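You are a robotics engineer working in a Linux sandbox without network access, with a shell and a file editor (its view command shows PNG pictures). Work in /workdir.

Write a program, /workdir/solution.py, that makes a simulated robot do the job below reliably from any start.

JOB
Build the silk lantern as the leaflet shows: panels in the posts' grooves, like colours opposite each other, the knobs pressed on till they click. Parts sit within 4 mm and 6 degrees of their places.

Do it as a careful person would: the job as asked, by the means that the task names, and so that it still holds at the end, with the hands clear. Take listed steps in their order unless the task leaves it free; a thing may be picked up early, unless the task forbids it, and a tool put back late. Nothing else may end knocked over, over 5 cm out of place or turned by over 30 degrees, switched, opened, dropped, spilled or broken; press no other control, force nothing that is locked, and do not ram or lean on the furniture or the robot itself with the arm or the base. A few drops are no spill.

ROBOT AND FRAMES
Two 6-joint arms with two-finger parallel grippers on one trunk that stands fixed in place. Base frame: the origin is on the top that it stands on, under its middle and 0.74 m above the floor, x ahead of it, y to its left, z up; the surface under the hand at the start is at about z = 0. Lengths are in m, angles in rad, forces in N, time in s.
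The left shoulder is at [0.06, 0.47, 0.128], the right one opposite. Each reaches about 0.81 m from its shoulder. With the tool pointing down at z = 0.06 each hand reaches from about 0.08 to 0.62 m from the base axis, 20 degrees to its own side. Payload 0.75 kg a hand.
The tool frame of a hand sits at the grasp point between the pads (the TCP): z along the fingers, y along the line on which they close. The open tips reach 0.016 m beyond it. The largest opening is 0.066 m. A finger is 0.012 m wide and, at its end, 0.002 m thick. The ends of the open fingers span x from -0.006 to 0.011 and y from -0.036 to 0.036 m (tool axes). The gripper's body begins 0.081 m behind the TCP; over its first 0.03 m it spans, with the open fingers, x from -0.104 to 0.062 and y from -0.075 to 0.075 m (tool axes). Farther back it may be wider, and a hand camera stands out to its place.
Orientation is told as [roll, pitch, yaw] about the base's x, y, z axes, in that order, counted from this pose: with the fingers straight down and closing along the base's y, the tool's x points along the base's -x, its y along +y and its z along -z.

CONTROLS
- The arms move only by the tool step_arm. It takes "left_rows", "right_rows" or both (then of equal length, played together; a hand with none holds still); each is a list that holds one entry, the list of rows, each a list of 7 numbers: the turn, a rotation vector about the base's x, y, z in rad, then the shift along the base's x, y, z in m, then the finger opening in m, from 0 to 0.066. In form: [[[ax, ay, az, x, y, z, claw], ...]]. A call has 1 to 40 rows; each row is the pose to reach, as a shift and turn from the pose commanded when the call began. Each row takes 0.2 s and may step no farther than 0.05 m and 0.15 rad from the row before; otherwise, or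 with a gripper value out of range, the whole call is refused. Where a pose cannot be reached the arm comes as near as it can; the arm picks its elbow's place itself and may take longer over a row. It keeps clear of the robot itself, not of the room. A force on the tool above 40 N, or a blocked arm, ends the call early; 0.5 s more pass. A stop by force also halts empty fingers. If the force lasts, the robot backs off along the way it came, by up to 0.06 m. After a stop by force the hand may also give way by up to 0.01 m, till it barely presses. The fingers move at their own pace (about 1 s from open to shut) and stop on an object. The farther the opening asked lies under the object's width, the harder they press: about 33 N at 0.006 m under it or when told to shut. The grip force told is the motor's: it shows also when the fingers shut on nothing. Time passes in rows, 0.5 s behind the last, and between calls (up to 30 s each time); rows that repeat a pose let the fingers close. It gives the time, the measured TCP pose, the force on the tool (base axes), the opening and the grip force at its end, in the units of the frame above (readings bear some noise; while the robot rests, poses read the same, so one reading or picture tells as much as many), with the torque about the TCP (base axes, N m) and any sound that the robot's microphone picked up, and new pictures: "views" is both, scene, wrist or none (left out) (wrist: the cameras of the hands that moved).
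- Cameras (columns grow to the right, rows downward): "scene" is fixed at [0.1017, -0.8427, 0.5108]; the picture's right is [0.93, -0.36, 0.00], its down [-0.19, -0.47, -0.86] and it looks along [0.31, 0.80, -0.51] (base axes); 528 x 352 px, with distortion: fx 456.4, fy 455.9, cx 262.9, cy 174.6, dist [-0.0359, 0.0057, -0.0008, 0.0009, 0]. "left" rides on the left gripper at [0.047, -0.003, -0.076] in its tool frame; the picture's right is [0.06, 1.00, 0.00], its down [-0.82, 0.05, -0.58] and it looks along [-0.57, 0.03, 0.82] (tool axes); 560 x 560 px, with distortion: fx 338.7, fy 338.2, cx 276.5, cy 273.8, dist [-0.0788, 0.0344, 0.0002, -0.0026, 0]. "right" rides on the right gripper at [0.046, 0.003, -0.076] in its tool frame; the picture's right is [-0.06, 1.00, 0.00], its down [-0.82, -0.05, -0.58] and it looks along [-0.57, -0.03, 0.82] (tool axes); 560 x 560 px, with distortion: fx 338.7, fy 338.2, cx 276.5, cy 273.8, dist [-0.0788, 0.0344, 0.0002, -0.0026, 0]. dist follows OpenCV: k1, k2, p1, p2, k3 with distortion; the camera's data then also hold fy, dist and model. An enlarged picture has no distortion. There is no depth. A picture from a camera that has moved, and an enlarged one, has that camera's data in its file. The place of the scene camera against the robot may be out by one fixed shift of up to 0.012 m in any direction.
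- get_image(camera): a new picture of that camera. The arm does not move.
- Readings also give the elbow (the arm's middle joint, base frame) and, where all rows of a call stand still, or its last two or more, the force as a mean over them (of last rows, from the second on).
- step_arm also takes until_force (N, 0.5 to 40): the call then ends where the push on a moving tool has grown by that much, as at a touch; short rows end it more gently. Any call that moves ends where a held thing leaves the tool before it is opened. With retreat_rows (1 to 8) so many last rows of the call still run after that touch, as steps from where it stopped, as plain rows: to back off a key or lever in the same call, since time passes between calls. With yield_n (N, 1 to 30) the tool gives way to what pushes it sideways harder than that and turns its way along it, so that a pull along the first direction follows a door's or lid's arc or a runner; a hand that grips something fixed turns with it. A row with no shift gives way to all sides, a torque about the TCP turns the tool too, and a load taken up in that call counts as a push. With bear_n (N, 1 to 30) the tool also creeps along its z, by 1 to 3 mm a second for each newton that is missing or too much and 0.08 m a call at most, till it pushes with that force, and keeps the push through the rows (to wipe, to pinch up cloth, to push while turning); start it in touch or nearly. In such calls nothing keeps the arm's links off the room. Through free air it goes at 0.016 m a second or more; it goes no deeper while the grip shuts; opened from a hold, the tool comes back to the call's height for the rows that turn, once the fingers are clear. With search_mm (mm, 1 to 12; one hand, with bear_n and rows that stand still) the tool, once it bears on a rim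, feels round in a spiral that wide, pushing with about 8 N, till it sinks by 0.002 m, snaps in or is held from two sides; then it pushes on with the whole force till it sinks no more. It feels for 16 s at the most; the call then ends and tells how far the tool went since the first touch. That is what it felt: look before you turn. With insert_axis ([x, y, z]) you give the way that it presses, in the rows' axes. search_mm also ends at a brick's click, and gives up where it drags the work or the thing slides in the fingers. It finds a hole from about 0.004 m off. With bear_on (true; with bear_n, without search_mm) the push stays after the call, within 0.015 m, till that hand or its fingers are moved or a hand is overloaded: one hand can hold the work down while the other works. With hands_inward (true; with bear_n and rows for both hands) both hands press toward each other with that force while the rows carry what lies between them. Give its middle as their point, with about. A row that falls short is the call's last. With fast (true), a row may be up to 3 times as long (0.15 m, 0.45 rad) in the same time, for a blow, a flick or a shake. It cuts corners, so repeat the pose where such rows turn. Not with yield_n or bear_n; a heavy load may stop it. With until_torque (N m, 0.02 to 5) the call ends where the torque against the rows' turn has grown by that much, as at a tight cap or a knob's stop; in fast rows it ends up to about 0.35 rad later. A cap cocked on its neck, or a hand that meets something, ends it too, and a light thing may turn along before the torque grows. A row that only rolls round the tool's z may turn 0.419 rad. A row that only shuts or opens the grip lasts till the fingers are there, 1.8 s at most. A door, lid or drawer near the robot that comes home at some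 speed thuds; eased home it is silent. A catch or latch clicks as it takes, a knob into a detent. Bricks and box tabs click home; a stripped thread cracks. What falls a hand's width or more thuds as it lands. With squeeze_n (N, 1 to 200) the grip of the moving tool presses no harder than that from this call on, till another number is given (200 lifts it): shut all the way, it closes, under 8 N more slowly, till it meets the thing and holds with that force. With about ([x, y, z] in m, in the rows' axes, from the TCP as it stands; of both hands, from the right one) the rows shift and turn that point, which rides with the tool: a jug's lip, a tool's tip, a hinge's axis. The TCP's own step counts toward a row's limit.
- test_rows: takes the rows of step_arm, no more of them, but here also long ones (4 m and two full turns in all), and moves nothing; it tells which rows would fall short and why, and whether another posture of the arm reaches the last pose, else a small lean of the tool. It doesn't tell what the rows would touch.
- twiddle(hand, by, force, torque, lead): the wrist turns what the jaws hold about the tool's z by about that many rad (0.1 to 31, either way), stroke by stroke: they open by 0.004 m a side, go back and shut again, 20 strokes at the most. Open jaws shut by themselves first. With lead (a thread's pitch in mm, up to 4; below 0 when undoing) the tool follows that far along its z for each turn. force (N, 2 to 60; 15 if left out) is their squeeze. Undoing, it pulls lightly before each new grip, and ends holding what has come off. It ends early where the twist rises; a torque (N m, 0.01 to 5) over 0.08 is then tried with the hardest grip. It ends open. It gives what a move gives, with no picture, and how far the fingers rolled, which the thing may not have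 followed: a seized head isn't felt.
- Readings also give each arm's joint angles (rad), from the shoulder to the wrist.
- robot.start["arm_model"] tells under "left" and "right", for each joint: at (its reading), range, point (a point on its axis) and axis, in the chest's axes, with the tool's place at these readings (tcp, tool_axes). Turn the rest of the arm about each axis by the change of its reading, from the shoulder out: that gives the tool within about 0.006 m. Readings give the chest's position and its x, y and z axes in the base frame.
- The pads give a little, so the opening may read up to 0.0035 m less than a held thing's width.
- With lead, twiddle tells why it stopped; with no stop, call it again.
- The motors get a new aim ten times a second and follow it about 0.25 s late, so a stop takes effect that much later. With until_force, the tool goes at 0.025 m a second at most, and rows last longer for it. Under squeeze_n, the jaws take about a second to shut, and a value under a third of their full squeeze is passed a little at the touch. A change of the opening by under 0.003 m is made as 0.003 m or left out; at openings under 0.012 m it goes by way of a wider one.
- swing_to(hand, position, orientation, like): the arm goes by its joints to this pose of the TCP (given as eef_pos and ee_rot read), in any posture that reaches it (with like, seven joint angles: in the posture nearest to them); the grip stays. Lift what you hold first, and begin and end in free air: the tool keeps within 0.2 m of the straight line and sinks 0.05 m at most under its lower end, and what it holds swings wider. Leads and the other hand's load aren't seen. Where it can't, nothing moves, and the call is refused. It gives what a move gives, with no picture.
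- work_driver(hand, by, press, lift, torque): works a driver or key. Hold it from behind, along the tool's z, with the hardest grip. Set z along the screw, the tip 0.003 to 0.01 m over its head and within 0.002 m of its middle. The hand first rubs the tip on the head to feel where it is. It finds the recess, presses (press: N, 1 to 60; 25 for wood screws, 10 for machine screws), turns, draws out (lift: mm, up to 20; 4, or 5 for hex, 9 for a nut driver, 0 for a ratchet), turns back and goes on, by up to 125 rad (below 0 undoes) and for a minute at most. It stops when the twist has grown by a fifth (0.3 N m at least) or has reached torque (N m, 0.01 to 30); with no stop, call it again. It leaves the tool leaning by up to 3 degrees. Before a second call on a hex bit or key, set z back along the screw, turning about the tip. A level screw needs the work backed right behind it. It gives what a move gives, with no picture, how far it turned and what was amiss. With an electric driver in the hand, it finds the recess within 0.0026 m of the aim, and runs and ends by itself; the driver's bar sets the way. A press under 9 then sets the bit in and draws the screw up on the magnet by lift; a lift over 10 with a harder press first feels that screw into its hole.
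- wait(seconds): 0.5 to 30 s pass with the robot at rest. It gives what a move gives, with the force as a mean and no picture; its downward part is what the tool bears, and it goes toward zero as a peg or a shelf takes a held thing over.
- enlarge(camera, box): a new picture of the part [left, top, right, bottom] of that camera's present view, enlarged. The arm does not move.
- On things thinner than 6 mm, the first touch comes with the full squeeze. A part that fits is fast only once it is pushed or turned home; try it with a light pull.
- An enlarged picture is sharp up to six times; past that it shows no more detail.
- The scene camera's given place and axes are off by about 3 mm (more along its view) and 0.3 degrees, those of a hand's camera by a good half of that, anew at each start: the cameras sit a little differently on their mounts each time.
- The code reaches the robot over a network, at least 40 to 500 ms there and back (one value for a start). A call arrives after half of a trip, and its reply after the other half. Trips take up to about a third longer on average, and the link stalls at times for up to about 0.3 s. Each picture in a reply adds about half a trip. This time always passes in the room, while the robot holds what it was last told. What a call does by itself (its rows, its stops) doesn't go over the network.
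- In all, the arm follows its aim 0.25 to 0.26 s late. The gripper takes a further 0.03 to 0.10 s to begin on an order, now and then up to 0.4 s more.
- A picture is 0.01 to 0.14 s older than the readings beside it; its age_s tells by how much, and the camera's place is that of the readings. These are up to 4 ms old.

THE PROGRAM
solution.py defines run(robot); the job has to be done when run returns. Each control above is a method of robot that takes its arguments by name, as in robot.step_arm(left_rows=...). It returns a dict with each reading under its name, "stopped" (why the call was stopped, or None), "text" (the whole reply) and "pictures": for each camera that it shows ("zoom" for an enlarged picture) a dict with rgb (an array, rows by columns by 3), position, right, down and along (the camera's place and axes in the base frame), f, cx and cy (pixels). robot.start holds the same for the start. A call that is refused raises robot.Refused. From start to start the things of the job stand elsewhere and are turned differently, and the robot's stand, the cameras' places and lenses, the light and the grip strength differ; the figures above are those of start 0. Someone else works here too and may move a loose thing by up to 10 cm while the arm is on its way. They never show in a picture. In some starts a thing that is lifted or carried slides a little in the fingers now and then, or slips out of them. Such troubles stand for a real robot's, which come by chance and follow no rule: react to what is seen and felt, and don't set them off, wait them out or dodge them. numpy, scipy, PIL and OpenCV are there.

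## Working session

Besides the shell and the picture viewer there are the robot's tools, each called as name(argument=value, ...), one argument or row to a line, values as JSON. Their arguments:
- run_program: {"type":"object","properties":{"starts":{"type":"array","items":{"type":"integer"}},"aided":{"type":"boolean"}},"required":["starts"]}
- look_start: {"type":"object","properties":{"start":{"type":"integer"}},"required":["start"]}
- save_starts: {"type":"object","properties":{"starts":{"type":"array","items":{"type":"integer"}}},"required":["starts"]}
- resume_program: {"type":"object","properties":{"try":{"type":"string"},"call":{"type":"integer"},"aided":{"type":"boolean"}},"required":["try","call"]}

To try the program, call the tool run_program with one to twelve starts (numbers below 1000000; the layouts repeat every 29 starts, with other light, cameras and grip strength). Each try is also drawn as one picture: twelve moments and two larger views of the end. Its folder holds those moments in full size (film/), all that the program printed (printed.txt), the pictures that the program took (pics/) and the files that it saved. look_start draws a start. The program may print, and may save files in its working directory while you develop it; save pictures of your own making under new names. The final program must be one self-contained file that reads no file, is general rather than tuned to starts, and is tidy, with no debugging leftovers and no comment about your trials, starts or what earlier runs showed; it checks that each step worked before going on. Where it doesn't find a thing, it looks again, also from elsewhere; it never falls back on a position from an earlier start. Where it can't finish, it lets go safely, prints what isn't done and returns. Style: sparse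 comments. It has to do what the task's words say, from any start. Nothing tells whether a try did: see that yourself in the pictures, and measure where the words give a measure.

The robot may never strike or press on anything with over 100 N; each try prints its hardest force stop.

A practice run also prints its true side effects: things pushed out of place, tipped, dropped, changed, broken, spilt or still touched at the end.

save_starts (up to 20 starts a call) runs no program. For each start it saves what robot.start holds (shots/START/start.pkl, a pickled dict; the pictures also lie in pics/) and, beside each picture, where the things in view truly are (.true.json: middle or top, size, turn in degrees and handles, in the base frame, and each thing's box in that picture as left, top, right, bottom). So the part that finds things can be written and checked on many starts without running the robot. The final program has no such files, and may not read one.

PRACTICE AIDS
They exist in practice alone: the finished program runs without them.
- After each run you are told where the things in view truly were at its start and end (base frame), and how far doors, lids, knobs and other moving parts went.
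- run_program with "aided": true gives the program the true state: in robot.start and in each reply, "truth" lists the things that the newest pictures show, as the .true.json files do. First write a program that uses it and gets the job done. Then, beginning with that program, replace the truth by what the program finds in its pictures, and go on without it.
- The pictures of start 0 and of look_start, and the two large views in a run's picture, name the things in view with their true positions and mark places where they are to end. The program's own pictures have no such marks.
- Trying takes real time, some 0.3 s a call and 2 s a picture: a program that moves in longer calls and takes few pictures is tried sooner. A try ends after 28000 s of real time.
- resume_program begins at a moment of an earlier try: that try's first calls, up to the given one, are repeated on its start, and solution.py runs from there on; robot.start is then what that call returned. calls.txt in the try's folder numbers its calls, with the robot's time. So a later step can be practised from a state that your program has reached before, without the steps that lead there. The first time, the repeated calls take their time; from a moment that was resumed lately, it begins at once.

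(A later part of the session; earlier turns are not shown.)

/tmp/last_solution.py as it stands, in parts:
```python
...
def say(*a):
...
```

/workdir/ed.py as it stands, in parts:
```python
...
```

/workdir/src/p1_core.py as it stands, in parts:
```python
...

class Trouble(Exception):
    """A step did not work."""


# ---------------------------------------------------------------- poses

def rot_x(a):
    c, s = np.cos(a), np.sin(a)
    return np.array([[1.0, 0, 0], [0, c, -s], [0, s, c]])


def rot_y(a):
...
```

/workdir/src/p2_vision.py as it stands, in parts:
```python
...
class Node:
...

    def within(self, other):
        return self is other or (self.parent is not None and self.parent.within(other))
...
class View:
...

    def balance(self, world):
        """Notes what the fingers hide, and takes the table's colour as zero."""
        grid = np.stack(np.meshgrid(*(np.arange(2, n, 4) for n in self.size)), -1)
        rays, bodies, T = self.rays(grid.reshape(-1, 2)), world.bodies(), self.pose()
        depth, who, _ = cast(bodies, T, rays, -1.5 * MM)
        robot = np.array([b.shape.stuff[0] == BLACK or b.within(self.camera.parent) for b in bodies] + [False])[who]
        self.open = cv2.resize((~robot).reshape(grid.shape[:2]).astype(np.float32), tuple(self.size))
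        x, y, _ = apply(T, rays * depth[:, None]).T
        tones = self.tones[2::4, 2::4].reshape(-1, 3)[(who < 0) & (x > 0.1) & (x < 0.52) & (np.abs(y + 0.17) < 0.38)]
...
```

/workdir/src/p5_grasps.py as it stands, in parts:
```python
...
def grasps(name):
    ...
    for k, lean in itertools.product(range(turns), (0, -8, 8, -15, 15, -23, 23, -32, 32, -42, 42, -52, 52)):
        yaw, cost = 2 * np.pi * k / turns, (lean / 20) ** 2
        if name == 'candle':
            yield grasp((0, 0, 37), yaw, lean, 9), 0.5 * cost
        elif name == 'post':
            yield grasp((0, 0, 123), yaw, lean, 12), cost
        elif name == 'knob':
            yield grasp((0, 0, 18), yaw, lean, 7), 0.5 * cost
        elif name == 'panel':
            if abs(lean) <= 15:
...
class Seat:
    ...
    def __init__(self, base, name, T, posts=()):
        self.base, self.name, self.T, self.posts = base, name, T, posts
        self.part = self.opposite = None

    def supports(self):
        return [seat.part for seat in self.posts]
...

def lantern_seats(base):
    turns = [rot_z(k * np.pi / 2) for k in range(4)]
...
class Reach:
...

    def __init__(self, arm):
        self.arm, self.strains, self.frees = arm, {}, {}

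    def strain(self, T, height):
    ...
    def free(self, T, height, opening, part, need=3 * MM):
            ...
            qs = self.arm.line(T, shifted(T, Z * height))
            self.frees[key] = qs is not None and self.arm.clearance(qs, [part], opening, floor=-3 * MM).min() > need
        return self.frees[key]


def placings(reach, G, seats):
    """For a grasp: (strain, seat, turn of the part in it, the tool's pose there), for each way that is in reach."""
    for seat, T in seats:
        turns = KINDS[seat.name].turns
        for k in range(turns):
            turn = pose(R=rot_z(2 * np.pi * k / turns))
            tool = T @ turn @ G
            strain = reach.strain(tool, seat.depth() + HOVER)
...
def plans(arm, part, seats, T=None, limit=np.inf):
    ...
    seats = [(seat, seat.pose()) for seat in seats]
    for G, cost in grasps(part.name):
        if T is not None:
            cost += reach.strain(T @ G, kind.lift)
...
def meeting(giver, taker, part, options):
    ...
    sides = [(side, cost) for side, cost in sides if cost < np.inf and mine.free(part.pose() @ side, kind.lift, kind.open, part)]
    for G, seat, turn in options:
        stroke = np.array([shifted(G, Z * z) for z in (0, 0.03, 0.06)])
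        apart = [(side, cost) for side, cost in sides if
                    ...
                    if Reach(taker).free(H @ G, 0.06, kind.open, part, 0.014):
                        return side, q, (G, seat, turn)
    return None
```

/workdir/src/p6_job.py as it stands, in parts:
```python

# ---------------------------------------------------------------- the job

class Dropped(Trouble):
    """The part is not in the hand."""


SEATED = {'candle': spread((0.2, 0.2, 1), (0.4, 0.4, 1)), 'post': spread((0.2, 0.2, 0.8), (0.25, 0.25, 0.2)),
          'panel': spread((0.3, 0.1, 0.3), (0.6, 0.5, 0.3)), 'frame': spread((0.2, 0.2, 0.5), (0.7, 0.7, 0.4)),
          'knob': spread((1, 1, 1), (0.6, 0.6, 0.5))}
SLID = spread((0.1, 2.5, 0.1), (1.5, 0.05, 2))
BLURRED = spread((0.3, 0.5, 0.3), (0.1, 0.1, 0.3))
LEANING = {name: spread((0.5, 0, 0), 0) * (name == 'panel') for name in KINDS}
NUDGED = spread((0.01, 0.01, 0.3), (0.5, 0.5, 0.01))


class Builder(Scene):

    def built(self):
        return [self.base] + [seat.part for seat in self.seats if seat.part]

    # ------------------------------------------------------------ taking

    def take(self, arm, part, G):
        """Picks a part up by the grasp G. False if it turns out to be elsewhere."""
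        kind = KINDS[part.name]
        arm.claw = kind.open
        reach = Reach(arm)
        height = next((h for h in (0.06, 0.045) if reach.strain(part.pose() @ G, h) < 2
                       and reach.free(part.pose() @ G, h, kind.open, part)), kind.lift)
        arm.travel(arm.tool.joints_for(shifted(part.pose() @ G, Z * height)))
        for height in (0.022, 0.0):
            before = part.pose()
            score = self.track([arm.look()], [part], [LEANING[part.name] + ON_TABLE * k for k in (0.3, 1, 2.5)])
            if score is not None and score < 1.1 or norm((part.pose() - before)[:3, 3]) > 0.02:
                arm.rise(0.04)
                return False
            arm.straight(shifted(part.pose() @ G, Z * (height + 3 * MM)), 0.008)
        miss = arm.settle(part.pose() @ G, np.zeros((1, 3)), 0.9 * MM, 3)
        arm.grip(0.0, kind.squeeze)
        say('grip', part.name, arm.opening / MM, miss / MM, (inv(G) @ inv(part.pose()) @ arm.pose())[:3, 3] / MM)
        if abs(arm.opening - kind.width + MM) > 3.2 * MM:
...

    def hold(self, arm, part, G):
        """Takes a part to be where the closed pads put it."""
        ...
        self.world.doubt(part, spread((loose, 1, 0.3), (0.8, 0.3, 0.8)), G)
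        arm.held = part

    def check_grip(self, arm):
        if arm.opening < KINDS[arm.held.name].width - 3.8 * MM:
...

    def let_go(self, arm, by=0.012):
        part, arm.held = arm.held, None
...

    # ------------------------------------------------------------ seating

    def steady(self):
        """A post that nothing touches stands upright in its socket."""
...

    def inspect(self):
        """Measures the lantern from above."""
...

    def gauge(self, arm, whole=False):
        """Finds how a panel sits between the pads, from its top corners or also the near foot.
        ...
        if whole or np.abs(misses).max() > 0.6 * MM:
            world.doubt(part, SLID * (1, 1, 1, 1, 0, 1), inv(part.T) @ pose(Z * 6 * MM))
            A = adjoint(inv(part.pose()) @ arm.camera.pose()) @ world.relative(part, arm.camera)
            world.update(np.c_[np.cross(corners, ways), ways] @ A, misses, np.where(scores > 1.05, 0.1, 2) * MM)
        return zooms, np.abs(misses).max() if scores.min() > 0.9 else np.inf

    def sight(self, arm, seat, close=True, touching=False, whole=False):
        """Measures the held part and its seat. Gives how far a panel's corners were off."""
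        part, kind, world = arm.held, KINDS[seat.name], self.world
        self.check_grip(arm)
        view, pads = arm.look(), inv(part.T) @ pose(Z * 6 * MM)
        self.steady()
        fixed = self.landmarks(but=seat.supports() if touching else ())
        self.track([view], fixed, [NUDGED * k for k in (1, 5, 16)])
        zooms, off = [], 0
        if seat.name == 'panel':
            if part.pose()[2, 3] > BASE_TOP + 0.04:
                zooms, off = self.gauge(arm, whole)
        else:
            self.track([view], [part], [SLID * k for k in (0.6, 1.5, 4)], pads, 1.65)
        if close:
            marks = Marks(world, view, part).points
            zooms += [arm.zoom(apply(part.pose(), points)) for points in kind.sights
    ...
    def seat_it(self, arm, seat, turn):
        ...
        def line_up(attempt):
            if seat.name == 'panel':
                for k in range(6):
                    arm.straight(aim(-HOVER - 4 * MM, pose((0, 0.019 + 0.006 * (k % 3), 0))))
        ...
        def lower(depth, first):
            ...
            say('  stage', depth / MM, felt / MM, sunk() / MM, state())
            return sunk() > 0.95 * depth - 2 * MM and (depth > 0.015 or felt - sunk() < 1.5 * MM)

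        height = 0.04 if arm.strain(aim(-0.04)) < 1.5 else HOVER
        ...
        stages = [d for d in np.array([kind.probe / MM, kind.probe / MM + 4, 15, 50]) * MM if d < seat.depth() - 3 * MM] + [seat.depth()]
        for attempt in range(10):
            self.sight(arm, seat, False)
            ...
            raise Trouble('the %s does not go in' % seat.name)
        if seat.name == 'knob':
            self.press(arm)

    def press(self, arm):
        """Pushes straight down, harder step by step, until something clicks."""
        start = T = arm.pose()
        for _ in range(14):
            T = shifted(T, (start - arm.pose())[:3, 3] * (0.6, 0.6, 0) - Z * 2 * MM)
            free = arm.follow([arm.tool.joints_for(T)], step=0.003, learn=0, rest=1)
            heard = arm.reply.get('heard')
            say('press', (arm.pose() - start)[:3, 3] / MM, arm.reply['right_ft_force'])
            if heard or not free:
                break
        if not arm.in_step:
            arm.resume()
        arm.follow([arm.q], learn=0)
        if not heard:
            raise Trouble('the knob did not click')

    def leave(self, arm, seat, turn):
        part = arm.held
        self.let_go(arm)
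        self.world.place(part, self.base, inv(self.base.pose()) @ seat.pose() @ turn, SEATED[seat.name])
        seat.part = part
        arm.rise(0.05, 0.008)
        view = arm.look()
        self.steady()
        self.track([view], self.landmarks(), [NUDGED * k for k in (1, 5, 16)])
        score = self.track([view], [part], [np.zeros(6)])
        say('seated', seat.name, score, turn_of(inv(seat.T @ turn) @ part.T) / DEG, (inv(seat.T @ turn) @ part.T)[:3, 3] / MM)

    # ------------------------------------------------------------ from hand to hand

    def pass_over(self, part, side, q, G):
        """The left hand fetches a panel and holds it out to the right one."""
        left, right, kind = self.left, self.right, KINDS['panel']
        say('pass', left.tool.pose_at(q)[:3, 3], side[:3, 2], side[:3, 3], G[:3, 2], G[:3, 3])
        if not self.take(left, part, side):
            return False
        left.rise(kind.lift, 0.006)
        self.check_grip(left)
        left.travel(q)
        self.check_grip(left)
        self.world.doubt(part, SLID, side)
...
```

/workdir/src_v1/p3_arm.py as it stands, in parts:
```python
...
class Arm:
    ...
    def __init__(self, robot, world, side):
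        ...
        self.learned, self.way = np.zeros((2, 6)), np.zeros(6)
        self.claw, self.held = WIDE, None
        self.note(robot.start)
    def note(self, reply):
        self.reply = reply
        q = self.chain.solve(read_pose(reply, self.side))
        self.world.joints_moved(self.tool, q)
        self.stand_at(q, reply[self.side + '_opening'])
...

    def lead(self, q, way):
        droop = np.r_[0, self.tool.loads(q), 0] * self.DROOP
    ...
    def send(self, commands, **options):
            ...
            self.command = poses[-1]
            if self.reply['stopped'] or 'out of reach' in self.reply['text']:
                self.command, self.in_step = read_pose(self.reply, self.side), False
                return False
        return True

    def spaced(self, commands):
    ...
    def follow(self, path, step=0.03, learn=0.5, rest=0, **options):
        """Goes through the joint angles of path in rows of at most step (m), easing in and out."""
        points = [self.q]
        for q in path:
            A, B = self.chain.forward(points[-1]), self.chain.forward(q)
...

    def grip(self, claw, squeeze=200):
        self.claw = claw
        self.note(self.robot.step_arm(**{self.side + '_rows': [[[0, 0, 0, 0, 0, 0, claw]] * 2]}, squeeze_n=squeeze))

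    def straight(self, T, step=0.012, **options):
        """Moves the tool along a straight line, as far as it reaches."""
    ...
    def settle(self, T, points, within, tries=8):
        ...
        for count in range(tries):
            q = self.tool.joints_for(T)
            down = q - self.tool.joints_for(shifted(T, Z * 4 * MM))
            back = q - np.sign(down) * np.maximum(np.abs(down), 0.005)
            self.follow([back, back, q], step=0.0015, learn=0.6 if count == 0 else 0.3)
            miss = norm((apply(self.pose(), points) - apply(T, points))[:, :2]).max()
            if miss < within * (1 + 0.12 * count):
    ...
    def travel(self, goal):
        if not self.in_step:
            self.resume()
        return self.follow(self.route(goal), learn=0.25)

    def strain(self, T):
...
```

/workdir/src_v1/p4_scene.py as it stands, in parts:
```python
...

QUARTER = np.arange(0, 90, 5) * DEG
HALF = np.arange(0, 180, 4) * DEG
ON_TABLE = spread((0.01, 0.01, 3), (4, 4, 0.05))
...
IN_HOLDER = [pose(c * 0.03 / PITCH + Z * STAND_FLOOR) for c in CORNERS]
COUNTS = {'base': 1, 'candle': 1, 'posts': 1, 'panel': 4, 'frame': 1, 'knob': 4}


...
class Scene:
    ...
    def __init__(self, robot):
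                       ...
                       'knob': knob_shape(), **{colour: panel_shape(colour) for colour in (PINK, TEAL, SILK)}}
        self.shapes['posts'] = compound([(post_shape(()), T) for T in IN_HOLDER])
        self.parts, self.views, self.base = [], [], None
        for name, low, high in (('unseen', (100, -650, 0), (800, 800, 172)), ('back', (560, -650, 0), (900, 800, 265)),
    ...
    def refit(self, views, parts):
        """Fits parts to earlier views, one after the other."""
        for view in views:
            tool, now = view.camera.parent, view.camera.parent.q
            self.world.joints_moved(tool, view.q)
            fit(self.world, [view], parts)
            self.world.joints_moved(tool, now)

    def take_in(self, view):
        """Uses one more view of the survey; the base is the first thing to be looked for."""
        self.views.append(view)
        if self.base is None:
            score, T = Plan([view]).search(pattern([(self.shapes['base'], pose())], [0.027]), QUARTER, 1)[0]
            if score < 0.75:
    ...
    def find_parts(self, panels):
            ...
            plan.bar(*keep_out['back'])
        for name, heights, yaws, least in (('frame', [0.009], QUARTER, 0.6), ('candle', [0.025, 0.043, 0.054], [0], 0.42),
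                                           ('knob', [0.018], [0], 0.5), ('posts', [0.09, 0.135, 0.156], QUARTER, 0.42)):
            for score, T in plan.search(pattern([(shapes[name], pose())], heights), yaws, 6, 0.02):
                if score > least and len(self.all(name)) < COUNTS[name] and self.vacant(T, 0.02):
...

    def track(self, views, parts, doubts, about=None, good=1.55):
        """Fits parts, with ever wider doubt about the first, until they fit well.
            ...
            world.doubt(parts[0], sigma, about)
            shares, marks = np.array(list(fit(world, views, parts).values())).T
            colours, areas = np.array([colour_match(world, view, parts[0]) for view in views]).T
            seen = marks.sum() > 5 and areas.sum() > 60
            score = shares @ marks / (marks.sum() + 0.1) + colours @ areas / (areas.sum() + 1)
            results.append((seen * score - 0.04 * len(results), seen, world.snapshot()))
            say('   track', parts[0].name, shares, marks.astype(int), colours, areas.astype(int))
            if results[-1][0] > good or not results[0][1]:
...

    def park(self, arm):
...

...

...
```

```bash
cd /workdir && cp -r src src_v2 && python3 - <<'E'
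from ed import sub
# ---- core
sub('p1','''class Trouble(Exception):
    """A step did not work."""
''','''class Trouble(Exception):
    """A step did not work."""


class Astray(Trouble):
    """A thing is not where it was thought to be."""

    def __init__(self, thing, how='is not in its place'):
        super().__init__('the %s %s' % (thing.name, how))
        self.thing = thing
''')
# ---- vision
sub('p2','''    def within(self, other):''','''    def level(self):
        """A frame with upright z at the middle of the shape, as a pose in this node."""
        return pose(self.shape.middle, self.pose()[:3, :3].T)

    def within(self, other):''')
sub('p2','''    def balance(self, world):
        """Notes what the fingers hide, and takes the table's colour as zero."""
        grid = np.stack(np.meshgrid(*(np.arange(2, n, 4) for n in self.size)), -1)
        rays, bodies, T = self.rays(grid.reshape(-1, 2)), world.bodies(), self.pose()
        depth, who, _ = cast(bodies, T, rays, -1.5 * MM)
        robot = np.array([b.shape.stuff[0] == BLACK or b.within(self.camera.parent) for b in bodies] + [False])[who]
        self.open = cv2.resize((~robot).reshape(grid.shape[:2]).astype(np.float32), tuple(self.size))
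''','''    def hide(self, hidden):
        """Leaves out of searches the pixels where these bodies show."""
        numbers = [number for number, body in enumerate(self.bodies) if body in hidden]
        self.open = cv2.resize(np.float32(~np.isin(self.who, numbers)), tuple(self.size))

    def balance(self, world):
        """Notes which body should show where, and takes the table's colour as zero."""
        grid = np.stack(np.meshgrid(*(np.arange(2, n, 4) for n in self.size)), -1)
        rays, self.bodies, T = self.rays(grid.reshape(-1, 2)), world.bodies(), self.pose()
        depth, who, _ = cast(self.bodies, T, rays, -1.5 * MM)
        self.who = who.reshape(grid.shape[:2])
        self.hide([b for b in self.bodies if b.shape.stuff[0] == BLACK or b.within(self.camera.parent)])
''')
# ---- arm
sub('p3',"self.claw, self.held = WIDE, None","self.claw, self.held, self.sounds = WIDE, None, ''")
sub('p3',"""        self.reply = reply
""","""        self.reply = reply
        self.sounds += reply.get('heard') or ''
""")
sub('p3',"""            if self.reply['stopped'] or 'out of reach' in self.reply['text']:
                self.command, self.in_step = read_pose(self.reply, self.side), False
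                return False
        return True
""","""            cut_short = self.reply['stopped'] or 'out of reach' in self.reply['text']
            if cut_short:
                self.command, self.in_step = read_pose(self.reply, self.side), False
            self.check_grip()
            if cut_short:
                return False
        return True

    def check_grip(self):
        if self.held and (self.reply['stopped'] or self.reply[self.side + '_grip_force'] < 6):
            self.note(self.robot.wait(seconds=1.5))
        if self.held and self.opening < 1.5 * MM:
            part, self.held = self.held, None
            self.world.place(part, None, part.pose(), np.zeros(6))
            raise Astray(part, 'slipped out of the hand')
""")
sub('p3',"""        points = [self.q]
        for q in path:""","""        if not self.in_step:
            self.resume()
        points = [self.q]
        for q in path:""")
sub('p3',"""    def grip(self, claw, squeeze=200):
        self.claw = claw
""","""    def grip(self, claw, squeeze=200):
        if not self.in_step:
            self.resume()
        self.claw = claw
""")
sub('p3',"""        if not self.in_step:
            self.resume()
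        return self.follow(self.route(goal), learn=0.25)
""","""        if goal is None:
            raise Trouble('a place is out of reach of the %s arm' % self.side)
        for _ in range(3):
            if self.follow(self.route(goal), learn=0.25):
                return
            self.rise(0.02)
        raise Trouble('the %s arm is held up' % self.side)
""")
sub('p3',"""            q = self.tool.joints_for(T)
            down = q - self.tool.joints_for(shifted(T, Z * 4 * MM))
""","""            q = self.tool.joints_for(T)
            if self.chain.room(q) < -0.03:
                raise Trouble('a place is out of reach of the %s arm' % self.side)
            down = q - self.tool.joints_for(shifted(T, Z * 4 * MM))
""")
# ---- grasps
sub('p5',"""        yaw, cost = 2 * np.pi * k / turns, (lean / 20) ** 2
        if name == 'candle':
            yield grasp((0, 0, 37), yaw, lean, 9), 0.5 * cost
        elif name == 'post':
            yield grasp((0, 0, 123), yaw, lean, 12), cost
        elif name == 'knob':
            yield grasp((0, 0, 18), yaw, lean, 7), 0.5 * cost
""","""        yaw, cost, steep = 2 * np.pi * k / turns, (lean / 20) ** 2, abs(lean) > 40
        if name == 'candle':
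            yield grasp((0, 0, 37), yaw, lean, 9), 0.5 * cost
        elif name == 'post':
            yield grasp((0, 0, 123), yaw, lean, 6 if steep else 12), cost
        elif name == 'knob':
            yield grasp((0, 0, 18), yaw, lean, 5 if steep else 7), 0.5 * cost
""")
sub('p5',"""        self.part = self.opposite = None
""","""        self.part = self.opposite = None
        self.turns = [pose(R=rot_z(a)) for a in np.linspace(0, 2 * np.pi, KINDS[name].turns, endpoint=False)]
""")
sub('p5',"""def lantern_seats(base):""",'''class Spot:
    """A bare place on the table."""

    turns = [pose(R=rot_z(k * np.pi / 4)) for k in range(8)]

    def __init__(self, T):
        self.T = T

    def pose(self):
        return self.T

    def depth(self):
        return 0.01


def lantern_seats(base):''')
sub('p5',"""        turns = KINDS[seat.name].turns
        for k in range(turns):
            turn = pose(R=rot_z(2 * np.pi * k / turns))
""","""        for turn in seat.turns:
""")
sub('p5',"""    def __init__(self, arm):
        self.arm, self.strains, self.frees = arm, {}, {}
""","""    def __init__(self, arm, ignore=()):
        self.arm, self.ignore, self.strains, self.frees = arm, ignore, {}, {}
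""")
sub('p5',"self.arm.clearance(qs, [part], opening, floor=-3 * MM)","self.arm.clearance(qs, [part, *self.ignore], opening, floor=-3 * MM)")
sub('p5',"""        return self.frees[key]

""",'''        return self.frees[key]

    def can_take(self, part, T, limit):
        """Whether a part at T could be picked up at a cost under the limit."""
        kind = KINDS[part.name]
        return any(cost < limit and cost + self.strain(T @ G, kind.lift) < limit and self.free(T @ G, kind.lift, kind.open, part)
                   for G, cost in grasps(part.name))

''')
sub('p5',"""    for G, cost in grasps(part.name):
        if T is not None:""","""    for G, cost in [(inv(part.T), 0)] if arm.held is part else grasps(part.name):
        if T is not None:""")
sub('p5',"""    for G, seat, turn in options:
        stroke""","""    if giver.held is part:
        sides = [(inv(part.T), 0)]
    for G, seat, turn in options:
        stroke""")
sub('p5',"""                        return side, q, (G, seat, turn)
    return None
""",'''                        return side, q, (G, seat, turn)
    return None


def hardest_panel(arm, seats, shift):
    """The strain of the worst panel seat, were the base shifted."""
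    reach = Reach(arm)
    return max(min(cost + reach.strain(shifted(seat.pose(1.0) @ G, shift), seat.depth() + HOVER) for G, cost in grasps('panel'))
               for seat in seats if seat.name == 'panel')
''')
E
grep -n "HOVER = " src/p5*
```

```text
149:HOVER = 0.03
```

```bash
cd /workdir && python3 - <<'E'
from ed import sub
sub('p4',"""COUNTS = {'base': 1, 'candle': 1, 'posts': 1, 'panel': 4, 'frame': 1, 'knob': 4}
""","""COUNTS = {'base': 1, 'candle': 1, 'holder': 1, 'panel': 4, 'frame': 1, 'knob': 4}

# The ways that a thing rests on the table: its pose, the heights of its telling cuts, the turns to try.
TURNED, ANY_WAY = np.arange(-44, 45, 4) * DEG, np.arange(0, 360, 8) * DEG
RESTS = {
    'base': [(pose(), [0.027], TURNED)],
    'frame': [(pose(), [0.009], TURNED)],
    'holder': [(pose(), [0.09, 0.135, 0.156], TURNED)],
    'rack': [(pose(), [0.07, 0.1, 0.118], TURNED)],
    'candle': [(pose(), [0.025, 0.043, 0.054], [0]), (pose((-0.022, 0, 0.019), rot_y(90 * DEG)), [0.019, 0.03], ANY_WAY)],
    'knob': [(pose(), [0.018], [0]), (pose((-0.012, 0, 0.0082), rot_y(81.6 * DEG)), [0.011], ANY_WAY)],
    'post': [(pose(), [0.05, 0.09, 0.135], TURNED), (pose((-0.068, 0, 0.01), rot_y(90 * DEG)), [0.017], ANY_WAY)],
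    'panel': [(pose((0, 0.057, 0.0025), rot_x(90 * DEG)), [0.0025], ANY_WAY)],
}
""")
sub('p4',"""        self.shapes['posts'] = compound([(post_shape(()), T) for T in IN_HOLDER])
""","""        self.shapes['plain post'] = post_shape(())
        self.shapes['holder'] = compound([(self.shapes['plain post'], T) for T in IN_HOLDER])
""")
sub('p4','''        """Fits parts to earlier views, one after the other."""
        for view in views:
            tool, now = view.camera.parent, view.camera.parent.q
            self.world.joints_moved(tool, view.q)
            fit(self.world, [view], parts)
            self.world.joints_moved(tool, now)
''','''        """Fits parts to earlier views, one after the other."""
        found = []
        for view in views:
            tool, now = view.camera.parent, view.camera.parent.q
            self.world.joints_moved(tool, view.q)
            found += fit(self.world, [view], parts).values()
            self.world.joints_moved(tool, now)
        return np.array(found)
''')
sub('p4',"""        for name, heights, yaws, least in (('frame', [0.009], QUARTER, 0.6), ('candle', [0.025, 0.043, 0.054], [0], 0.42),
                                           ('knob', [0.018], [0], 0.5), ('posts', [0.09, 0.135, 0.156], QUARTER, 0.42)):
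""","""        for name, least in (('frame', 0.6), ('candle', 0.42), ('knob', 0.5), ('holder', 0.42)):
            _, heights, yaws = RESTS[name][0]
""")
sub('p4',"pattern([(self.shapes['base'], pose())], [0.027]), QUARTER, 1)","pattern([(self.shapes['base'], pose())], [0.027]), TURNED, 1)")
sub('p4',"QUARTER = np.arange(0, 90, 5) * DEG\n","")
sub('p4',"def track(self, views, parts, doubts, about=None, good=1.55):","def track(self, views, parts, doubts, about=None, good=1.55, by_colour=True):")
sub('p4',"""            shares, marks = np.array(list(fit(world, views, parts).values())).T
""","""            shares, marks = self.refit(views, parts).T
""")
sub('p4',"""            score = shares @ marks / (marks.sum() + 0.1) + colours @ areas / (areas.sum() + 1)
""","""            score = shares @ marks / (marks.sum() + 0.1)
            score += colours @ areas / (areas.sum() + 1) if by_colour else score
""")
p=open('src/p4_scene.py').read()
p=p[:p.index("        self.study_posts()")]+'''        holder = self.all('holder')[0]
        turns = self.find_grooves(holder, IN_HOLDER, self.views)
        self.parts.remove(holder)
        holder.shape = plain_shape((-50, -50, 0), (50, 50, 28), PINE)
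        for T, turn in zip(IN_HOLDER, turns):
            self.add('post', T @ turn, IN_STAND['post'], parent=holder)

    def find_grooves(self, body, posts, earlier=()):
        """Looks from near at the posts that stand at these poses in a body. Gives the quarter turn of each."""
        right, middle, views = self.right, body.pose()[:3, 3], []
        ways = [body.pose()[:3, :3] @ unit(c) for c in CORNERS]
        for way in sorted(ways, key=lambda way: way @ (right.chain.shoulder - middle)):
            view = self.peek(right, middle + Z * 0.1, 0.24, unit(way * 0.6 - Z), 20 * DEG, [body])
            if view:
                self.track([view], [body], [ON_TABLE * 0.5, ON_TABLE * 2])
                views.append(view)
            turns, sure = zip(*(groove_turn(self.world, [*views, *earlier], body.pose() @ T) for T in posts))
            if all(sure) and len(views) > 1:
                break
        return turns

    # ------------------------------------------------------------ lost things

    def seek(self, thing, homes):
        """Looks in ever wider circles for a thing that has fallen or was moved. homes are (parent, pose) to try first."""
        near, views = apply(thing.pose(), thing.shape.middle)[:2], []
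        for radius, count in ((0.03, 2), (0.11, 4), (0.24, 6)):
            for angle in RNG.uniform(0, 7) + np.arange(count) * 2 * np.pi / count:
                x, y = np.clip(near + radius * rot_z(angle)[:2, 0], (0.12, -0.58), (0.53, 0.18))
                arm, other = (self.left, self.right) if y > 0 and not self.right.held else (self.right, self.left)
                self.park(other)
                way = unit(np.r_[(x, y) - arm.chain.shoulder[:2], -1] - 0.35 * rot_z(angle)[:, 0])
                views.append(self.peek(arm, (x, y, 0.03), 0.3, way, ignore=[thing]))
            self.park(self.left)
            if self.recognise(thing, homes, [view for view in views if view]):
                return
        raise Trouble('cannot find the ' + thing.name)

    def guesses(self, node, views):
        """Poses on the table at which a node, with the parts on it, would explain what nothing else does."""
        bodies = [part for part in self.parts if part.within(node)]
        for view in views:
            view.hide([body for body in view.bodies if not body.within(node)])
        plan = Plan(views)
        plan.bar(*self.world.keep_out['back'])
        for rest, heights, yaws in RESTS[node.name]:
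            cuts = pattern([(body.shape, rest @ inv(node.pose()) @ body.pose()) for body in bodies], heights)
            for score, T in plan.search(cuts, yaw_of(node.pose()) + np.array(yaws), 2):
                say('   guess', node.name, score, T[:2, 3] * 1000, tilt_of(rest))
                for k in range((4 if yaws is ANY_WAY else 1) * (score > 0.25)):
                    yield T @ pose(R=rot_z(k * np.pi / 2)) @ rest

    def recognise(self, thing, homes, views):
        """Puts a lost thing, or the stand that it is in, where it fits the views best. False if it fits nowhere."""
        world = self.world
        trials = [(thing, parent, T, spread((tilt, tilt, 2), (3, 3, tilt)), 0.25 - 0.03 * tilt)
                  for parent, T in homes for tilt in (0.7, 3, 8)]
        for node, favour in ((thing, 0), (thing.parent, 0.15)):
            if node and views:
                trials += [(node, None, T, spread((0.01, 0.01, 8), (6, 6, 0.05)), favour) for T in self.guesses(node, views)]
        saved = world.snapshot()
        results = [(1.25, saved)]
        for node, parent, T, sigma, favour in trials:
            world.restore(saved)
            world.place(node, parent, T, np.zeros(6))
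            if node.name == 'post' and parent is None:
                node.shape = self.shapes['plain post']
            middle = apply(node.pose(), node.shape.middle)
            best = sorted(views, key=lambda view: -unit(apply(inv(view.pose()), middle))[2])[:3]
            world.doubt(node, sigma, node.level())
            score = best and self.track(best, [part for part in self.parts if part.within(node)], [np.zeros(6)])
            if score and score > 1.25:
                results.append((score + favour, world.snapshot()))
        score, state = max(results, key=lambda result: result[0])
        world.restore(state)
        say('note', 'found', thing.name, score, thing.pose()[:3, 3] * 1000, tilt_of(thing.pose()) / DEG)
        return state is not saved
'''
open('src/p4_scene.py','w').write(p)
sub('p4',"""    def park(self, arm):
        arm.travel(arm.chain.solve(pose(arm.chain.shoulder + (0.24, 0, 0.17), TOOL_DOWN)))
""","""    def park(self, arm):
        q = arm.chain.solve(pose(arm.chain.shoulder + (0.24, 0, 0.17), TOOL_DOWN))
        if norm(q - arm.q) > 0.05:
            arm.travel(q)
""")
p=open('src/p6_job.py').read()
def cut(a,b): return p[p.index(a):p.index(b)]
new='''

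# ---------------------------------------------------------------- the job

SEATED = {'candle': spread((0.2, 0.2, 1), (0.4, 0.4, 1)), 'post': spread((0.2, 0.2, 0.8), (0.25, 0.25, 0.2)),
          'panel': spread((0.3, 0.1, 0.3), (0.6, 0.5, 0.3)), 'frame': spread((0.2, 0.2, 0.5), (0.7, 0.7, 0.4)),
          'knob': spread((1, 1, 1), (0.6, 0.6, 0.5))}
SLID = spread((0.1, 2.5, 0.1), (1.5, 0.05, 2))
BLURRED = spread((0.3, 0.5, 0.3), (0.1, 0.1, 0.3))
NUDGED = spread((0.01, 0.01, 0.3), (0.5, 0.5, 0.01))
AWKWARD = 1.5


class Builder(Scene):

    def __init__(self, robot):
        super().__init__(robot)
        self.seats, self.homes, self.lost = [], {}, []

    def built(self):
        return [self.base] + [seat.part for seat in self.seats if seat.part]

    # ------------------------------------------------------------ taking and setting down

    def take(self, arm, part, G):
        """Closes the hand on a part, by the grasp G."""
        kind, reach = KINDS[part.name], Reach(arm)
        if part is not self.left.held:
            self.homes[part] = [(part.parent, part.T)]
        arm.claw = kind.open
        height = next((h for h in (0.06, 0.045) if reach.strain(part.pose() @ G, h) < 2
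                       and reach.free(part.pose() @ G, h, kind.open, part)), kind.lift)
        arm.travel(arm.tool.joints_for(shifted(part.pose() @ G, Z * height)))
        for height in (0.022, 0.0):
            before = part.pose()
            self.world.doubt(part, spread((0.5, 0, 0), 0) * (part.name == 'panel'))
            score = self.track([arm.look()], [part], [ON_TABLE * k for k in (0.3, 1, 2.5)], part.level())
            if score is not None and score < 1.2 or norm((part.pose() - before)[:3, 3]) > 0.02:
                raise Astray(part)
            arm.straight(shifted(part.pose() @ G, Z * (height + 3 * MM)), 0.008)
        miss = arm.settle(part.pose() @ G, np.zeros((1, 3)), 0.9 * MM, 3)
        arm.grip(0.0, kind.squeeze)
        say('grip', part.name, arm.opening / MM, miss / MM, (inv(G) @ inv(part.pose()) @ arm.pose())[:3, 3] / MM)
        if abs(arm.opening - kind.width + MM) > 3.2 * MM or arm.opening < 1.5 * MM:
            arm.grip(kind.open)
            raise Astray(part, 'was missed')
        self.hold(arm, part, G)

'''+cut("    def hold(self","    def check_grip").replace("        arm.held = part\n","        arm.held = part\n        self.G = G  # dev\n")+'''    def pick(self, arm, part, G):
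        kind, in_lantern = KINDS[part.name], part.parent is self.base
        self.take(arm, part, G)
        arm.rise(max(kind.lift, (kind.entry + 0.03 - part.pose()[2, 3]) * in_lantern), 0.006)

'''+cut("    def let_go(self","    # ------------------------------------------------------------ seating")+'''    def set_down(self, arm, T):
        part = arm.held
        arm.travel(arm.tool.joints_for(shifted(T @ inv(part.T), Z * 0.04)))
        self.track([arm.look()], [part], [SLID * k for k in (0.6, 1.5, 4)], arm.pads(), 1.65)
        arm.straight(shifted(T @ inv(part.T), Z * 6 * MM), 0.008)
        arm.straight(shifted(T @ inv(part.T), -Z * MM), 0.002, learn=0, rest=1)
        self.let_go(arm)
        self.world.place(part, None, T, ON_TABLE)
        arm.rise(0.05, 0.008)

    @contextlib.contextmanager
    def foresight(self):
        """Gives the right hand's reach as it will be once the lantern stands."""
        self.world.keep_out['lantern'] = plain_shape((-70, -70, 0), (70, 70, 185), BLACK), self.base.pose()
        try:
            yield Reach(self.right, self.all('post') + self.all('panel'))
        finally:
            del self.world.keep_out['lantern']

    def bare_spots(self, part):
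        """Places on the table with room for a part, from which the right hand takes it with ease."""
        disc = cv2.circle(np.zeros((29, 29), np.float32), (14, 14), 14, 1, -1)
        places = Plan(self.views, (0.08, -0.56), (0.48, 0.14)).search([(TABLE, 0.0, disc / disc.sum())], count=60, apart=0.035)
        places = np.array([T for score, T in places if score > 0.6]).reshape(-1, 4, 4)
        others = [(body.shape, body.pose()) for body in self.world.bodies() if body.shape.stuff[0] != BLACK and body is not part]
        with self.foresight() as reach:
            return [Spot(T) for T in places[gaps(part.shape, places, others) > 0.035] if reach.can_take(part, T, 0.2)]

    def set_aside(self, part):
        """Stands a part upright on a bare spot, with either hand. False if neither can."""
        spots = self.bare_spots(part)
        for arm in (self.right, self.left):
            if part.parent in (self.right.tool, self.left.tool) and arm.held is not part:
                continue
            if arm is self.left:
                self.park(self.right)
            plan = next(plans(arm, part, spots, None if arm.held else part.pose()), None)
            if plan:
                G, spot, turn = plan
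                say('note', 'aside', part.name, arm.side, spot.T[:2, 3], G[:3, 2])
                if not arm.held:
                    self.pick(arm, part, G)
                self.set_down(arm, spot.T @ turn)
                self.park(self.left)
                return True
        return False

    # ------------------------------------------------------------ seating

'''+cut("    def steady(self","    def inspect(self")+'''    def follow_lantern(self, view, but=()):
        """Measures the lantern in a view. Gives the parts that served as landmarks."""
        self.steady()
        fixed = self.landmarks(but)
        score = self.track([view], fixed, [NUDGED * k for k in (1, 5, 16)], good=1.4, by_colour=False)
        if score is not None and score < 1.05:
            raise Astray(self.base)
        return fixed

    def inspect(self):
        """Measures the lantern from above."""
        arm, top = self.right, apply(self.base.pose(), Z * POST_TOP)
        arm.claw = WIDE
        view = self.peek(arm, top, 0.27, within=25 * DEG, ignore=self.built()) or self.peek(arm, top, 0.25, ignore=self.built())
        if view:
            fixed = self.follow_lantern(view)
            fit(self.world, [zoom for zoom in [arm.zoom(apply(self.base.pose(), square(0.07, POST_TOP)))] if zoom], fixed)
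        say('inspect', [np.r_[apply(inv(s.T) @ s.part.T, Z * POST_WOOD)[:2] / MM, yaw_of(inv(s.T) @ s.part.T) / DEG] for s in self.seats[1:5]])

'''+cut("    def gauge(self","    def sight(self").replace("inv(part.T) @ pose(Z * 6 * MM)","arm.pads()")+'''    def sight(self, arm, seat, close=True, touching=False, whole=False):
        """Measures the held part and its seat. Gives how far a panel's corners were off."""
        part, kind, world = arm.held, KINDS[seat.name], self.world
        view = arm.look()
        fixed = self.follow_lantern(view, seat.supports() if touching else ())
        zooms, off = [], 0
        if seat.name != 'panel':
            score = self.track([view], [part], [SLID * k for k in (0.6, 1.5, 4)], arm.pads(), 1.65)
            if score is not None and score < 1.1:
                raise Trouble('cannot tell how the %s sits in the hand' % part.name)
        elif part.pose()[2, 3] > BASE_TOP + 0.04:
            zooms, off = self.gauge(arm, whole)
'''+cut("        if close:\n","    def press(self").replace(", pads)",", arm.pads())").replace("""            return sunk() > 0.95 * depth - 2 * MM and (depth > 0.015 or felt - sunk() < 1.5 * MM)
""","""            if depth > 0.1:
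                return sunk() > depth - 0.025
            return sunk() > 0.95 * depth - 2 * MM and (depth > 0.015 or felt - sunk() < 1.5 * MM)
""").replace("""        if seat.name == 'knob':
            self.press(arm)
""","").replace("range(10)","range(6)")+'''    def press(self, arm):
        """Pushes straight down, harder step by step, until something clicks. Gives whether it did."""
        start = T = arm.pose()
        for _ in range(14):
            T = shifted(T, (start - arm.pose())[:3, 3] * (0.6, 0.6, 0) - Z * 2 * MM)
            if 'snap' in arm.sounds or not arm.follow([arm.tool.joints_for(T)], step=0.003, learn=0, rest=1):
                break
            say('press', (arm.pose() - start)[:3, 3] / MM, arm.reply['right_ft_force'])
        arm.follow([arm.q], learn=0)
        return 'snap' in arm.sounds

    def tamp(self, arm, knob):
        """Presses on a knob with the shut fingertips. Gives whether it clicked."""
        top, reach = apply(knob.pose(), Z * 0.025), Reach(arm)
        ways = [(cost + reach.strain(T, 0.03), T) for G, cost in grasps('knob')
                for T in [pose(top - G[:3, :3] @ (2.5 * MM, 0, 16 * MM), G[:3, :3])]]
        cost, T = min(ways, key=lambda way: way[0])
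        arm.claw = 0.0
        arm.travel(arm.tool.joints_for(shifted(T, Z * 0.03)))
        arm.settle(shifted(T, Z * 3 * MM), np.zeros((1, 3)), MM, 3)
        arm.straight(T, 0.002)
        clicked = self.press(arm)
        arm.rise(0.04, 0.008)
        return clicked

    def leave(self, arm, seat, turn):
        """Lets go of a seated part and checks that it stays."""
        part = arm.held
        self.let_go(arm)
        self.world.place(part, self.base, inv(self.base.pose()) @ seat.pose() @ turn, SEATED[seat.name])
        self.homes[part] = [(self.base, part.T)]
        seat.part = part
        arm.rise(0.05, 0.008)
        view = arm.look()
        self.follow_lantern(view)
        score = self.track([view], [part], [np.zeros(6)])
        say('seated', seat.name, score, turn_of(inv(seat.T @ turn) @ part.T) / DEG, (inv(seat.T @ turn) @ part.T)[:3, 3] / MM)
        if score is not None and score < 1.3 or not seat.holds(part):
            seat.part = None
            raise Astray(part)

    # ------------------------------------------------------------ fetching

    def pass_over(self, part, seats):
        """The left hand fetches a panel and holds it out to the right one. Gives the right one's plan, if there is one."""
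        left, right = self.left, self.right
        self.park(right)
        meet = meeting(left, right, part, plans(right, part, seats))
        if not meet:
            return None
        side, q, plan = meet
        say('pass', left.tool.pose_at(q)[:3, 3], side[:3, 2], side[:3, 3])
        if not left.held:
            self.pick(left, part, side)
        left.travel(q)
        self.world.doubt(part, SLID * 2, left.pads())
        self.take(right, part, plan[0])
        left.held = None
        left.grip(KINDS['panel'].open)
        left.straight(left.pose() @ pose(-Z * 0.06))
        self.park(left)
        return plan

    def fetch(self, part, seats):
        """Gets a part into the right hand. Gives (grasp, seat, turn)."""
        arm = self.right
        if part.shape is self.shapes['plain post']:
            if tilt_of(part.pose()) > 10 * DEG and not self.set_aside(part):
                raise Trouble('cannot stand the post up')
            turn, = self.find_grooves(part, [pose()])
            self.world.place(part, None, part.pose() @ turn, ON_TABLE)
            part.shape = self.shapes['post']
        plan = None if self.left.held else next(plans(arm, part, seats, part.pose(), AWKWARD), None)
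        if not plan and part.name == 'panel':
            plan = self.pass_over(part, seats)
            if plan:
                return plan
        elif not plan:
            self.set_aside(part)
        plan = plan or next(plans(arm, part, seats, part.pose()), None)
        if not plan or self.left.held:
            raise Trouble('cannot get the ' + part.name)
        self.pick(arm, part, plan[0])
        return plan

    # ------------------------------------------------------------ the steps

    def make_room(self):
        """Draws the base nearer if a side is out of reach, and moves what the lantern would put out of reach."""
        for _ in range(2):
            if hardest_panel(self.right, self.seats, np.zeros(3)) > 0.7:
                self.draw_base()
        for part in self.all('knob') + self.all('frame'):
            with self.foresight() as reach:
                easy = reach.can_take(part, part.pose(), AWKWARD)
            if not easy:
                self.set_aside(part)

    def draw_base(self):
        """Pulls the base along by the shut fingertips in its hollow."""
        arm, base = self.right, self.base
        others = [(body.shape, body.pose()) for body in self.world.bodies() if body.shape.stuff[0] != BLACK and body is not base]
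        toward = unit((arm.chain.shoulder - base.pose()[:3, 3]) * (1, 1, 0))
        shifts = [rot_z(angle * DEG) @ toward * far * MM for angle in range(-60, 61, 15) for far in (15, 25, 35, 45)]
        shifts = [(min(hardest_panel(arm, self.seats, shift), 9) + 10 * norm(shift) - shift @ toward, shift) for shift in shifts
                  if gaps(base.shape, np.array([shifted(base.pose(), shift * t) for t in (0.5, 1)]), others).min() > 0.01]
        if not shifts:
            return
        shift = min(shifts, key=lambda pair: pair[0])[1]
        say('note', 'draw', shift * 1000)
        heading = np.arctan2(-shift[1], -shift[0])
        arm.claw = 0.0
        arm.travel(arm.tool.joints_for(pose(apply(base.pose(), Z * 0.09), rot_z(heading) @ TOOL_DOWN)))
        self.follow_lantern(arm.look())
        T = pose(apply(base.pose(), Z * (BASE_TOP + 4 * MM)), rot_z(heading) @ TOOL_DOWN)
        arm.straight(T, 0.008)
        arm.straight(shifted(T, shift + unit(shift) * 0.012), 0.004, learn=0)
        arm.straight(shifted(T, shift), 0.004, learn=0)
        arm.rise(0.07)
        self.world.place(base, None, shifted(base.pose(), shift), ON_TABLE * 1.5)
        self.follow_lantern(arm.look())

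    def open_seats(self, part):
        seats = [seat for seat in self.seats if seat.name == part.name and not seat.part]
        if part.name != 'panel':
            return seats
        return [seat for seat in seats if seat.opposite.part and seat.opposite.part.shape is part.shape] \\
            or [seat for seat in seats if not seat.opposite.part]

    def install(self, name, count):
        """Sees to it that this many parts of a kind are in their seats."""
        arm = self.right
        if sum(part.name == name for part in self.built()) >= count:
            return
        loose = [part for part in self.all(name) if part not in self.built()]
        part = arm.held or self.left.held or min(loose, key=lambda part: norm(part.pose()[:3, 3] - arm.chain.shoulder))
        plan = None
        if arm.held:
            if name == 'panel' or self.setbacks % 2 or not self.set_aside(part):
                plan = next(plans(arm, part, self.open_seats(part)), None)
            if arm.held and not plan and (name == 'panel' or not self.set_aside(part)):
                raise Trouble('no seat is in reach for the ' + name)
        elif name in ('panel', 'frame') and not self.left.held:
            self.inspect()
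        say('plan', name)
        _, seat, turn = plan or self.fetch(part, self.open_seats(part))
        self.homes[part][1:] = [(self.base, seat.T @ turn)]
        arm.sounds = ''
        self.seat_it(arm, seat, turn)
        clicked = name != 'knob' or self.press(arm)
        self.leave(arm, seat, turn)
        if not (clicked or self.tamp(arm, part)):
            print('No click was heard from a knob.')

    def recover(self):
        """Gets the hands clear, and finds what was lost."""
        for arm in (self.right, self.left):
            if arm is self.right or not arm.held:
                deep = KINDS[arm.held.name].entry + HOVER - arm.held.pose()[2, 3] if arm.held else 0
                if arm.pose()[2, 3] < 0.27 or deep > 0:
                    arm.rise(max(0.05, deep), 0.008)
        while self.lost:
            thing = self.lost[0]
            if thing not in (self.right.held, self.left.held):
                self.seek(thing, self.homes.get(thing, [(thing.parent, thing.T)]))
                for seat in self.open_seats(thing):
                    if seat.holds(thing):
                        seat.part = thing
                        if thing.name == 'knob':
                            self.right.sounds = ''
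                            self.tamp(self.right, thing)
            self.lost.pop(0)

    def persist(self, step, *arguments):
        """Tries a step until it works."""
        for self.setbacks in range(7):
            try:
                if self.setbacks:
                    self.recover()
                return step(*arguments)
            except (Trouble, self.robot.Refused) as trouble:
                print('Setback:', trouble)
                say('note', trouble)
                if isinstance(trouble, Astray) and trouble.thing not in self.lost:
                    self.lost.append(trouble.thing)
        raise Trouble('gave up after too many setbacks')

    def build(self):
        self.survey()
        self.seats = lantern_seats(self.base)
        self.persist(self.make_room)
        for name, total in (('candle', 1), ('post', 4), ('panel', 4), ('frame', 1), ('knob', 4)):
            for count in range(1, total + 1):
                self.persist(self.install, name, count)

    def stand_clear(self):
        """Sets down whatever is still held, and parks the arms."""
        for arm in (self.right, self.left):
            with contextlib.suppress(Trouble, self.robot.Refused):
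                if arm.held:
                    self.recover()
                    plan = next(plans(arm, arm.held, self.bare_spots(arm.held)), None)
                    if plan:
                        self.set_down(arm, plan[1].T @ plan[2])
                self.park(arm)


def run(robot):
    builder = Builder(robot)
    try:
        builder.build()
    except Trouble as trouble:
        undone = [seat.name for seat in builder.seats if not seat.part] or ['all']
        print('Stopped: %s. Not in place: %s.' % (trouble, ', '.join(undone)))
    builder.stand_clear()
'''
open('src/p6_job.py','w').write(new)
sub('p3',"""    def lead(self, q, way):""",'''    def pads(self):
        """The middle of the pads, as a pose in the held part."""
        return inv(self.held.T) @ pose(Z * 6 * MM)

    def lead(self, q, way):''')
sub('p5',"""    def depth(self):
        return KINDS[self.name].entry - self.T[2, 3]
""",'''    def depth(self):
        return KINDS[self.name].entry - self.T[2, 3]

    def holds(self, part):
        """Whether a part is measured to sit in this place."""
        off = inv(self.base.pose() @ self.T) @ part.pose()
        turned = tilt_of(off) if len(self.turns) > 4 else min(norm(turn_of(off @ turn)) for turn in self.turns)
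        return norm(off[:3, 3]) < 3.5 * MM and turned < 5 * DEG
''')
sub('p6',"self.seats, self.homes, self.lost = [], {}, []","self.seats, self.homes, self.lost, self.setbacks = [], {}, [], 0")
sub('p6',"np.where(scores > 1.05, 0.1, 2)","np.where(scores > 1.1, 0.1, 2)")
sub('p6',"if scores.min() > 0.9 else","if scores.min() > 1.05 else")
E
bash mk.sh; grep -n "pads\b" src/p6_job.py
```

```text
50:        """Takes a part to be where the closed pads put it."""
73:        self.track([arm.look()], [part], [SLID * k for k in (0.6, 1.5, 4)], arm.pads(), 1.65)
152:        """Finds how a panel sits between the pads, from its top corners or also the near foot.
165:            world.doubt(part, SLID * (1, 1, 1, 1, 0, 1), arm.pads())
177:            score = self.track([view], [part], [SLID * k for k in (0.6, 1.5, 4)], arm.pads(), 1.65)
186:            world.doubt(part, BLURRED * ((1, 0, 1, 0, 1, 0) if seat.name == 'panel' else 1), arm.pads())
301:        self.world.doubt(part, SLID * 2, left.pads())
```

```bash
cd /workdir && python3 - <<'E'
from ed import sub
sub('p4',"""        for node, favour in ((thing, 0), (thing.parent, 0.15)):
            if node and views:
                trials += [(node, None, T, spread((0.01, 0.01, 8), (6, 6, 0.05)), favour) for T in self.guesses(node, views)]
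""","""        for node, favour in ((thing, 0), (thing.parent, 0.15)):
            if node and views:
                trials += [(node, None, T, spread((0.01, 0.01, 8), (6, 6, 0.05)), favour) for T in self.guesses(node, views)
                           if node is thing or norm((T - node.pose())[:2, 3]) > 0.01]
""")
sub('p6',"""        for arm in (self.right, self.left):
            if arm is self.right or not arm.held:
                deep""","""        for arm in (self.right, self.left):
            arm.note(self.robot.wait(seconds=0.5))
            arm.check_grip()
            if arm is self.right or not arm.held:
                deep""")
E
cat > a7.py <<'E'
exec(open('t2.py').read())
for s in map(int,sys.argv[1:]):
    class R: start=start_of(s)
    S=Builder(R); w=S.world; B=truth_world(w,s); del w.keep_out['unseen']; w.keep_out['back']=leaflet_shape(),pose((.57,-.19,0)); t0=time.time()
    for a in (S.left,S.right): a.stand_at(a.chain.solve(pose(a.chain.shoulder+(.24,0,.17),TOOL_DOWN)),.06)
    for n,b in B.items(): b.name=n.rstrip('0123456789')
    S.parts=list(B.values()); base=S.base=S.all('base')[0]; seats=S.seats=lantern_seats(base); out=[]; arm=S.right
    for b in S.all('panel'): b.shape=S.shapes[b.shape.stuff[-1]]
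    def lean(G): return round(np.degrees(np.arcsin(G[2,0]))) 
    for _ in range(2):
      h=hardest_panel(arm,seats,np.zeros(3)); out.append('%.1f'%h)
      if h>0.7:
        others = [(body.shape, body.pose()) for body in w.bodies() if body.shape.stuff[0] != BLACK and body is not base]
        toward = unit((arm.chain.shoulder - base.pose()[:3, 3]) * (1, 1, 0))
        shifts = [rot_z(angle * DEG) @ toward * far * MM for angle in range(-60, 61, 15) for far in (15, 25, 35, 45)]
        shifts = [(min(hardest_panel(arm, seats, shift), 9) + 10 * norm(shift) - shift @ toward, shift) for shift in shifts
                  if gaps(base.shape, np.array([shifted(base.pose(), shift * t) for t in (0.5, 1)]), others).min() > 0.01]
        if not shifts: out.append('blocked'); break
        sh=min(shifts, key=lambda pair: pair[0])[1]; base.T=shifted(base.T,sh); out.append(str((sh*1000).round()[:2]))
      else: break
    for p in S.all('knob')+S.all('frame'):
        with S.foresight() as reach:
            if not reach.can_take(p,p.pose(),AWKWARD): out.append('aside-'+p.name)
    for seat in seats[:5]:
        p=[b for b in B.values() if b.name==seat.name and b not in [x.part for x in seats]][0]; seat.part=p; p.T=seat.pose()
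    for p in sorted(S.all('panel'),key=lambda p:norm(p.T[:3,3]-S.right.chain.shoulder)):
        free=S.open_seats(p)
        r=next(plans(S.right,p,free,p.pose(),1.5),None)
        if r: out.append('D%d'%lean(r[0]))
        else:
            m=meeting(S.left,S.right,p,plans(S.right,p,free))
            if m is None:
                r=next(plans(S.right,p,free,p.pose()),None); out.append('d%d'%lean(r[0]) if r else 'XX'); r=r or (None,free[0],pose())
            else: r=m[2]; out.append('H%d/%d'%(lean(r[0]),lean(m[0])))
        r[1].part=p; p.T=r[1].pose()@r[2]
    print(s,*out,'%.0fs'%(time.time()-t0))
E
export OMP_NUM_THREADS=1; (python3 a7.py $(seq 0 14) > /tmp/a &  python3 a7.py $(seq 15 28) > /tmp/b; wait); cat /tmp/a /tmp/b
```

```text
0 0.1 aside-knob D0 D-8 H-8/55 H-8/55 3s
1 0.0 H-8/55 H-8/55 H-8/55 H0/55 2s
2 0.0 D0 D-8 H0/65 H0/65 1s
3 inf [-43. -14.] 0.5 H0/65 H-8/55 H-8/55 H-8/55 4s
4 0.0 H-8/45 H-8/55 H0/55 H-8/55 3s
5 0.6 aside-knob H0/65 H-8/55 H-8/55 H-8/55 3s
6 0.1 D-8 D-15 XX H-8/55 1s
7 0.0 D-8 H0/65 H0/65 H0/55 2s
8 0.0 D0 D0 H8/-78 H0/65 1s
9 0.0 aside-knob D-15 H0/65 H0/65 H0/65 3s
10 0.0 D0 H-8/55 H-8/55 H0/65 2s
11 0.0 D0 D-8 H-8/55 H-8/55 1s
12 0.0 aside-frame H-8/45 H-8/45 H-8/55 H-8/55 3s
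13 0.1 H0/65 H8/-78 H-8/55 H-8/55 2s
14 0.0 H0/65 H0/65 H0/65 H0/65 2s
15 0.0 D-15 H-8/55 H-8/55 H-8/55 2s
16 0.0 H-8/55 H-8/55 H-8/55 H0/65 2s
17 1.0 [-11. -33.] 0.2 H-8/55 H0/55 H0/55 H0/55 2s
18 0.0 H-8/55 H0/55 H-8/55 H-8/55 2s
19 0.0 D-8 H0/65 H0/65 H-8/55 1s
20 0.0 D-8 H-8/55 H-8/55 H-8/55 2s
21 0.0 H0/55 H0/55 H0/65 H0/65 3s
22 0.0 H-8/55 H-8/55 H-8/55 H-8/55 2s
23 inf [-27. -23.] 0.2 H0/65 H0/65 H0/65 H0/65 2s
24 0.1 H-8/55 H-8/55 H-8/55 H0/65 3s
25 0.0 H-8/55 H8/-78 H8/-78 H0/65 2s
26 0.0 D0 H-8/55 H-8/55 H-8/55 2s
27 0.1 aside-knob H0/55 H0/55 H0/55 H0/65 5s
28 0.4 H0/65 H0/65 H0/65 XX 3s
```

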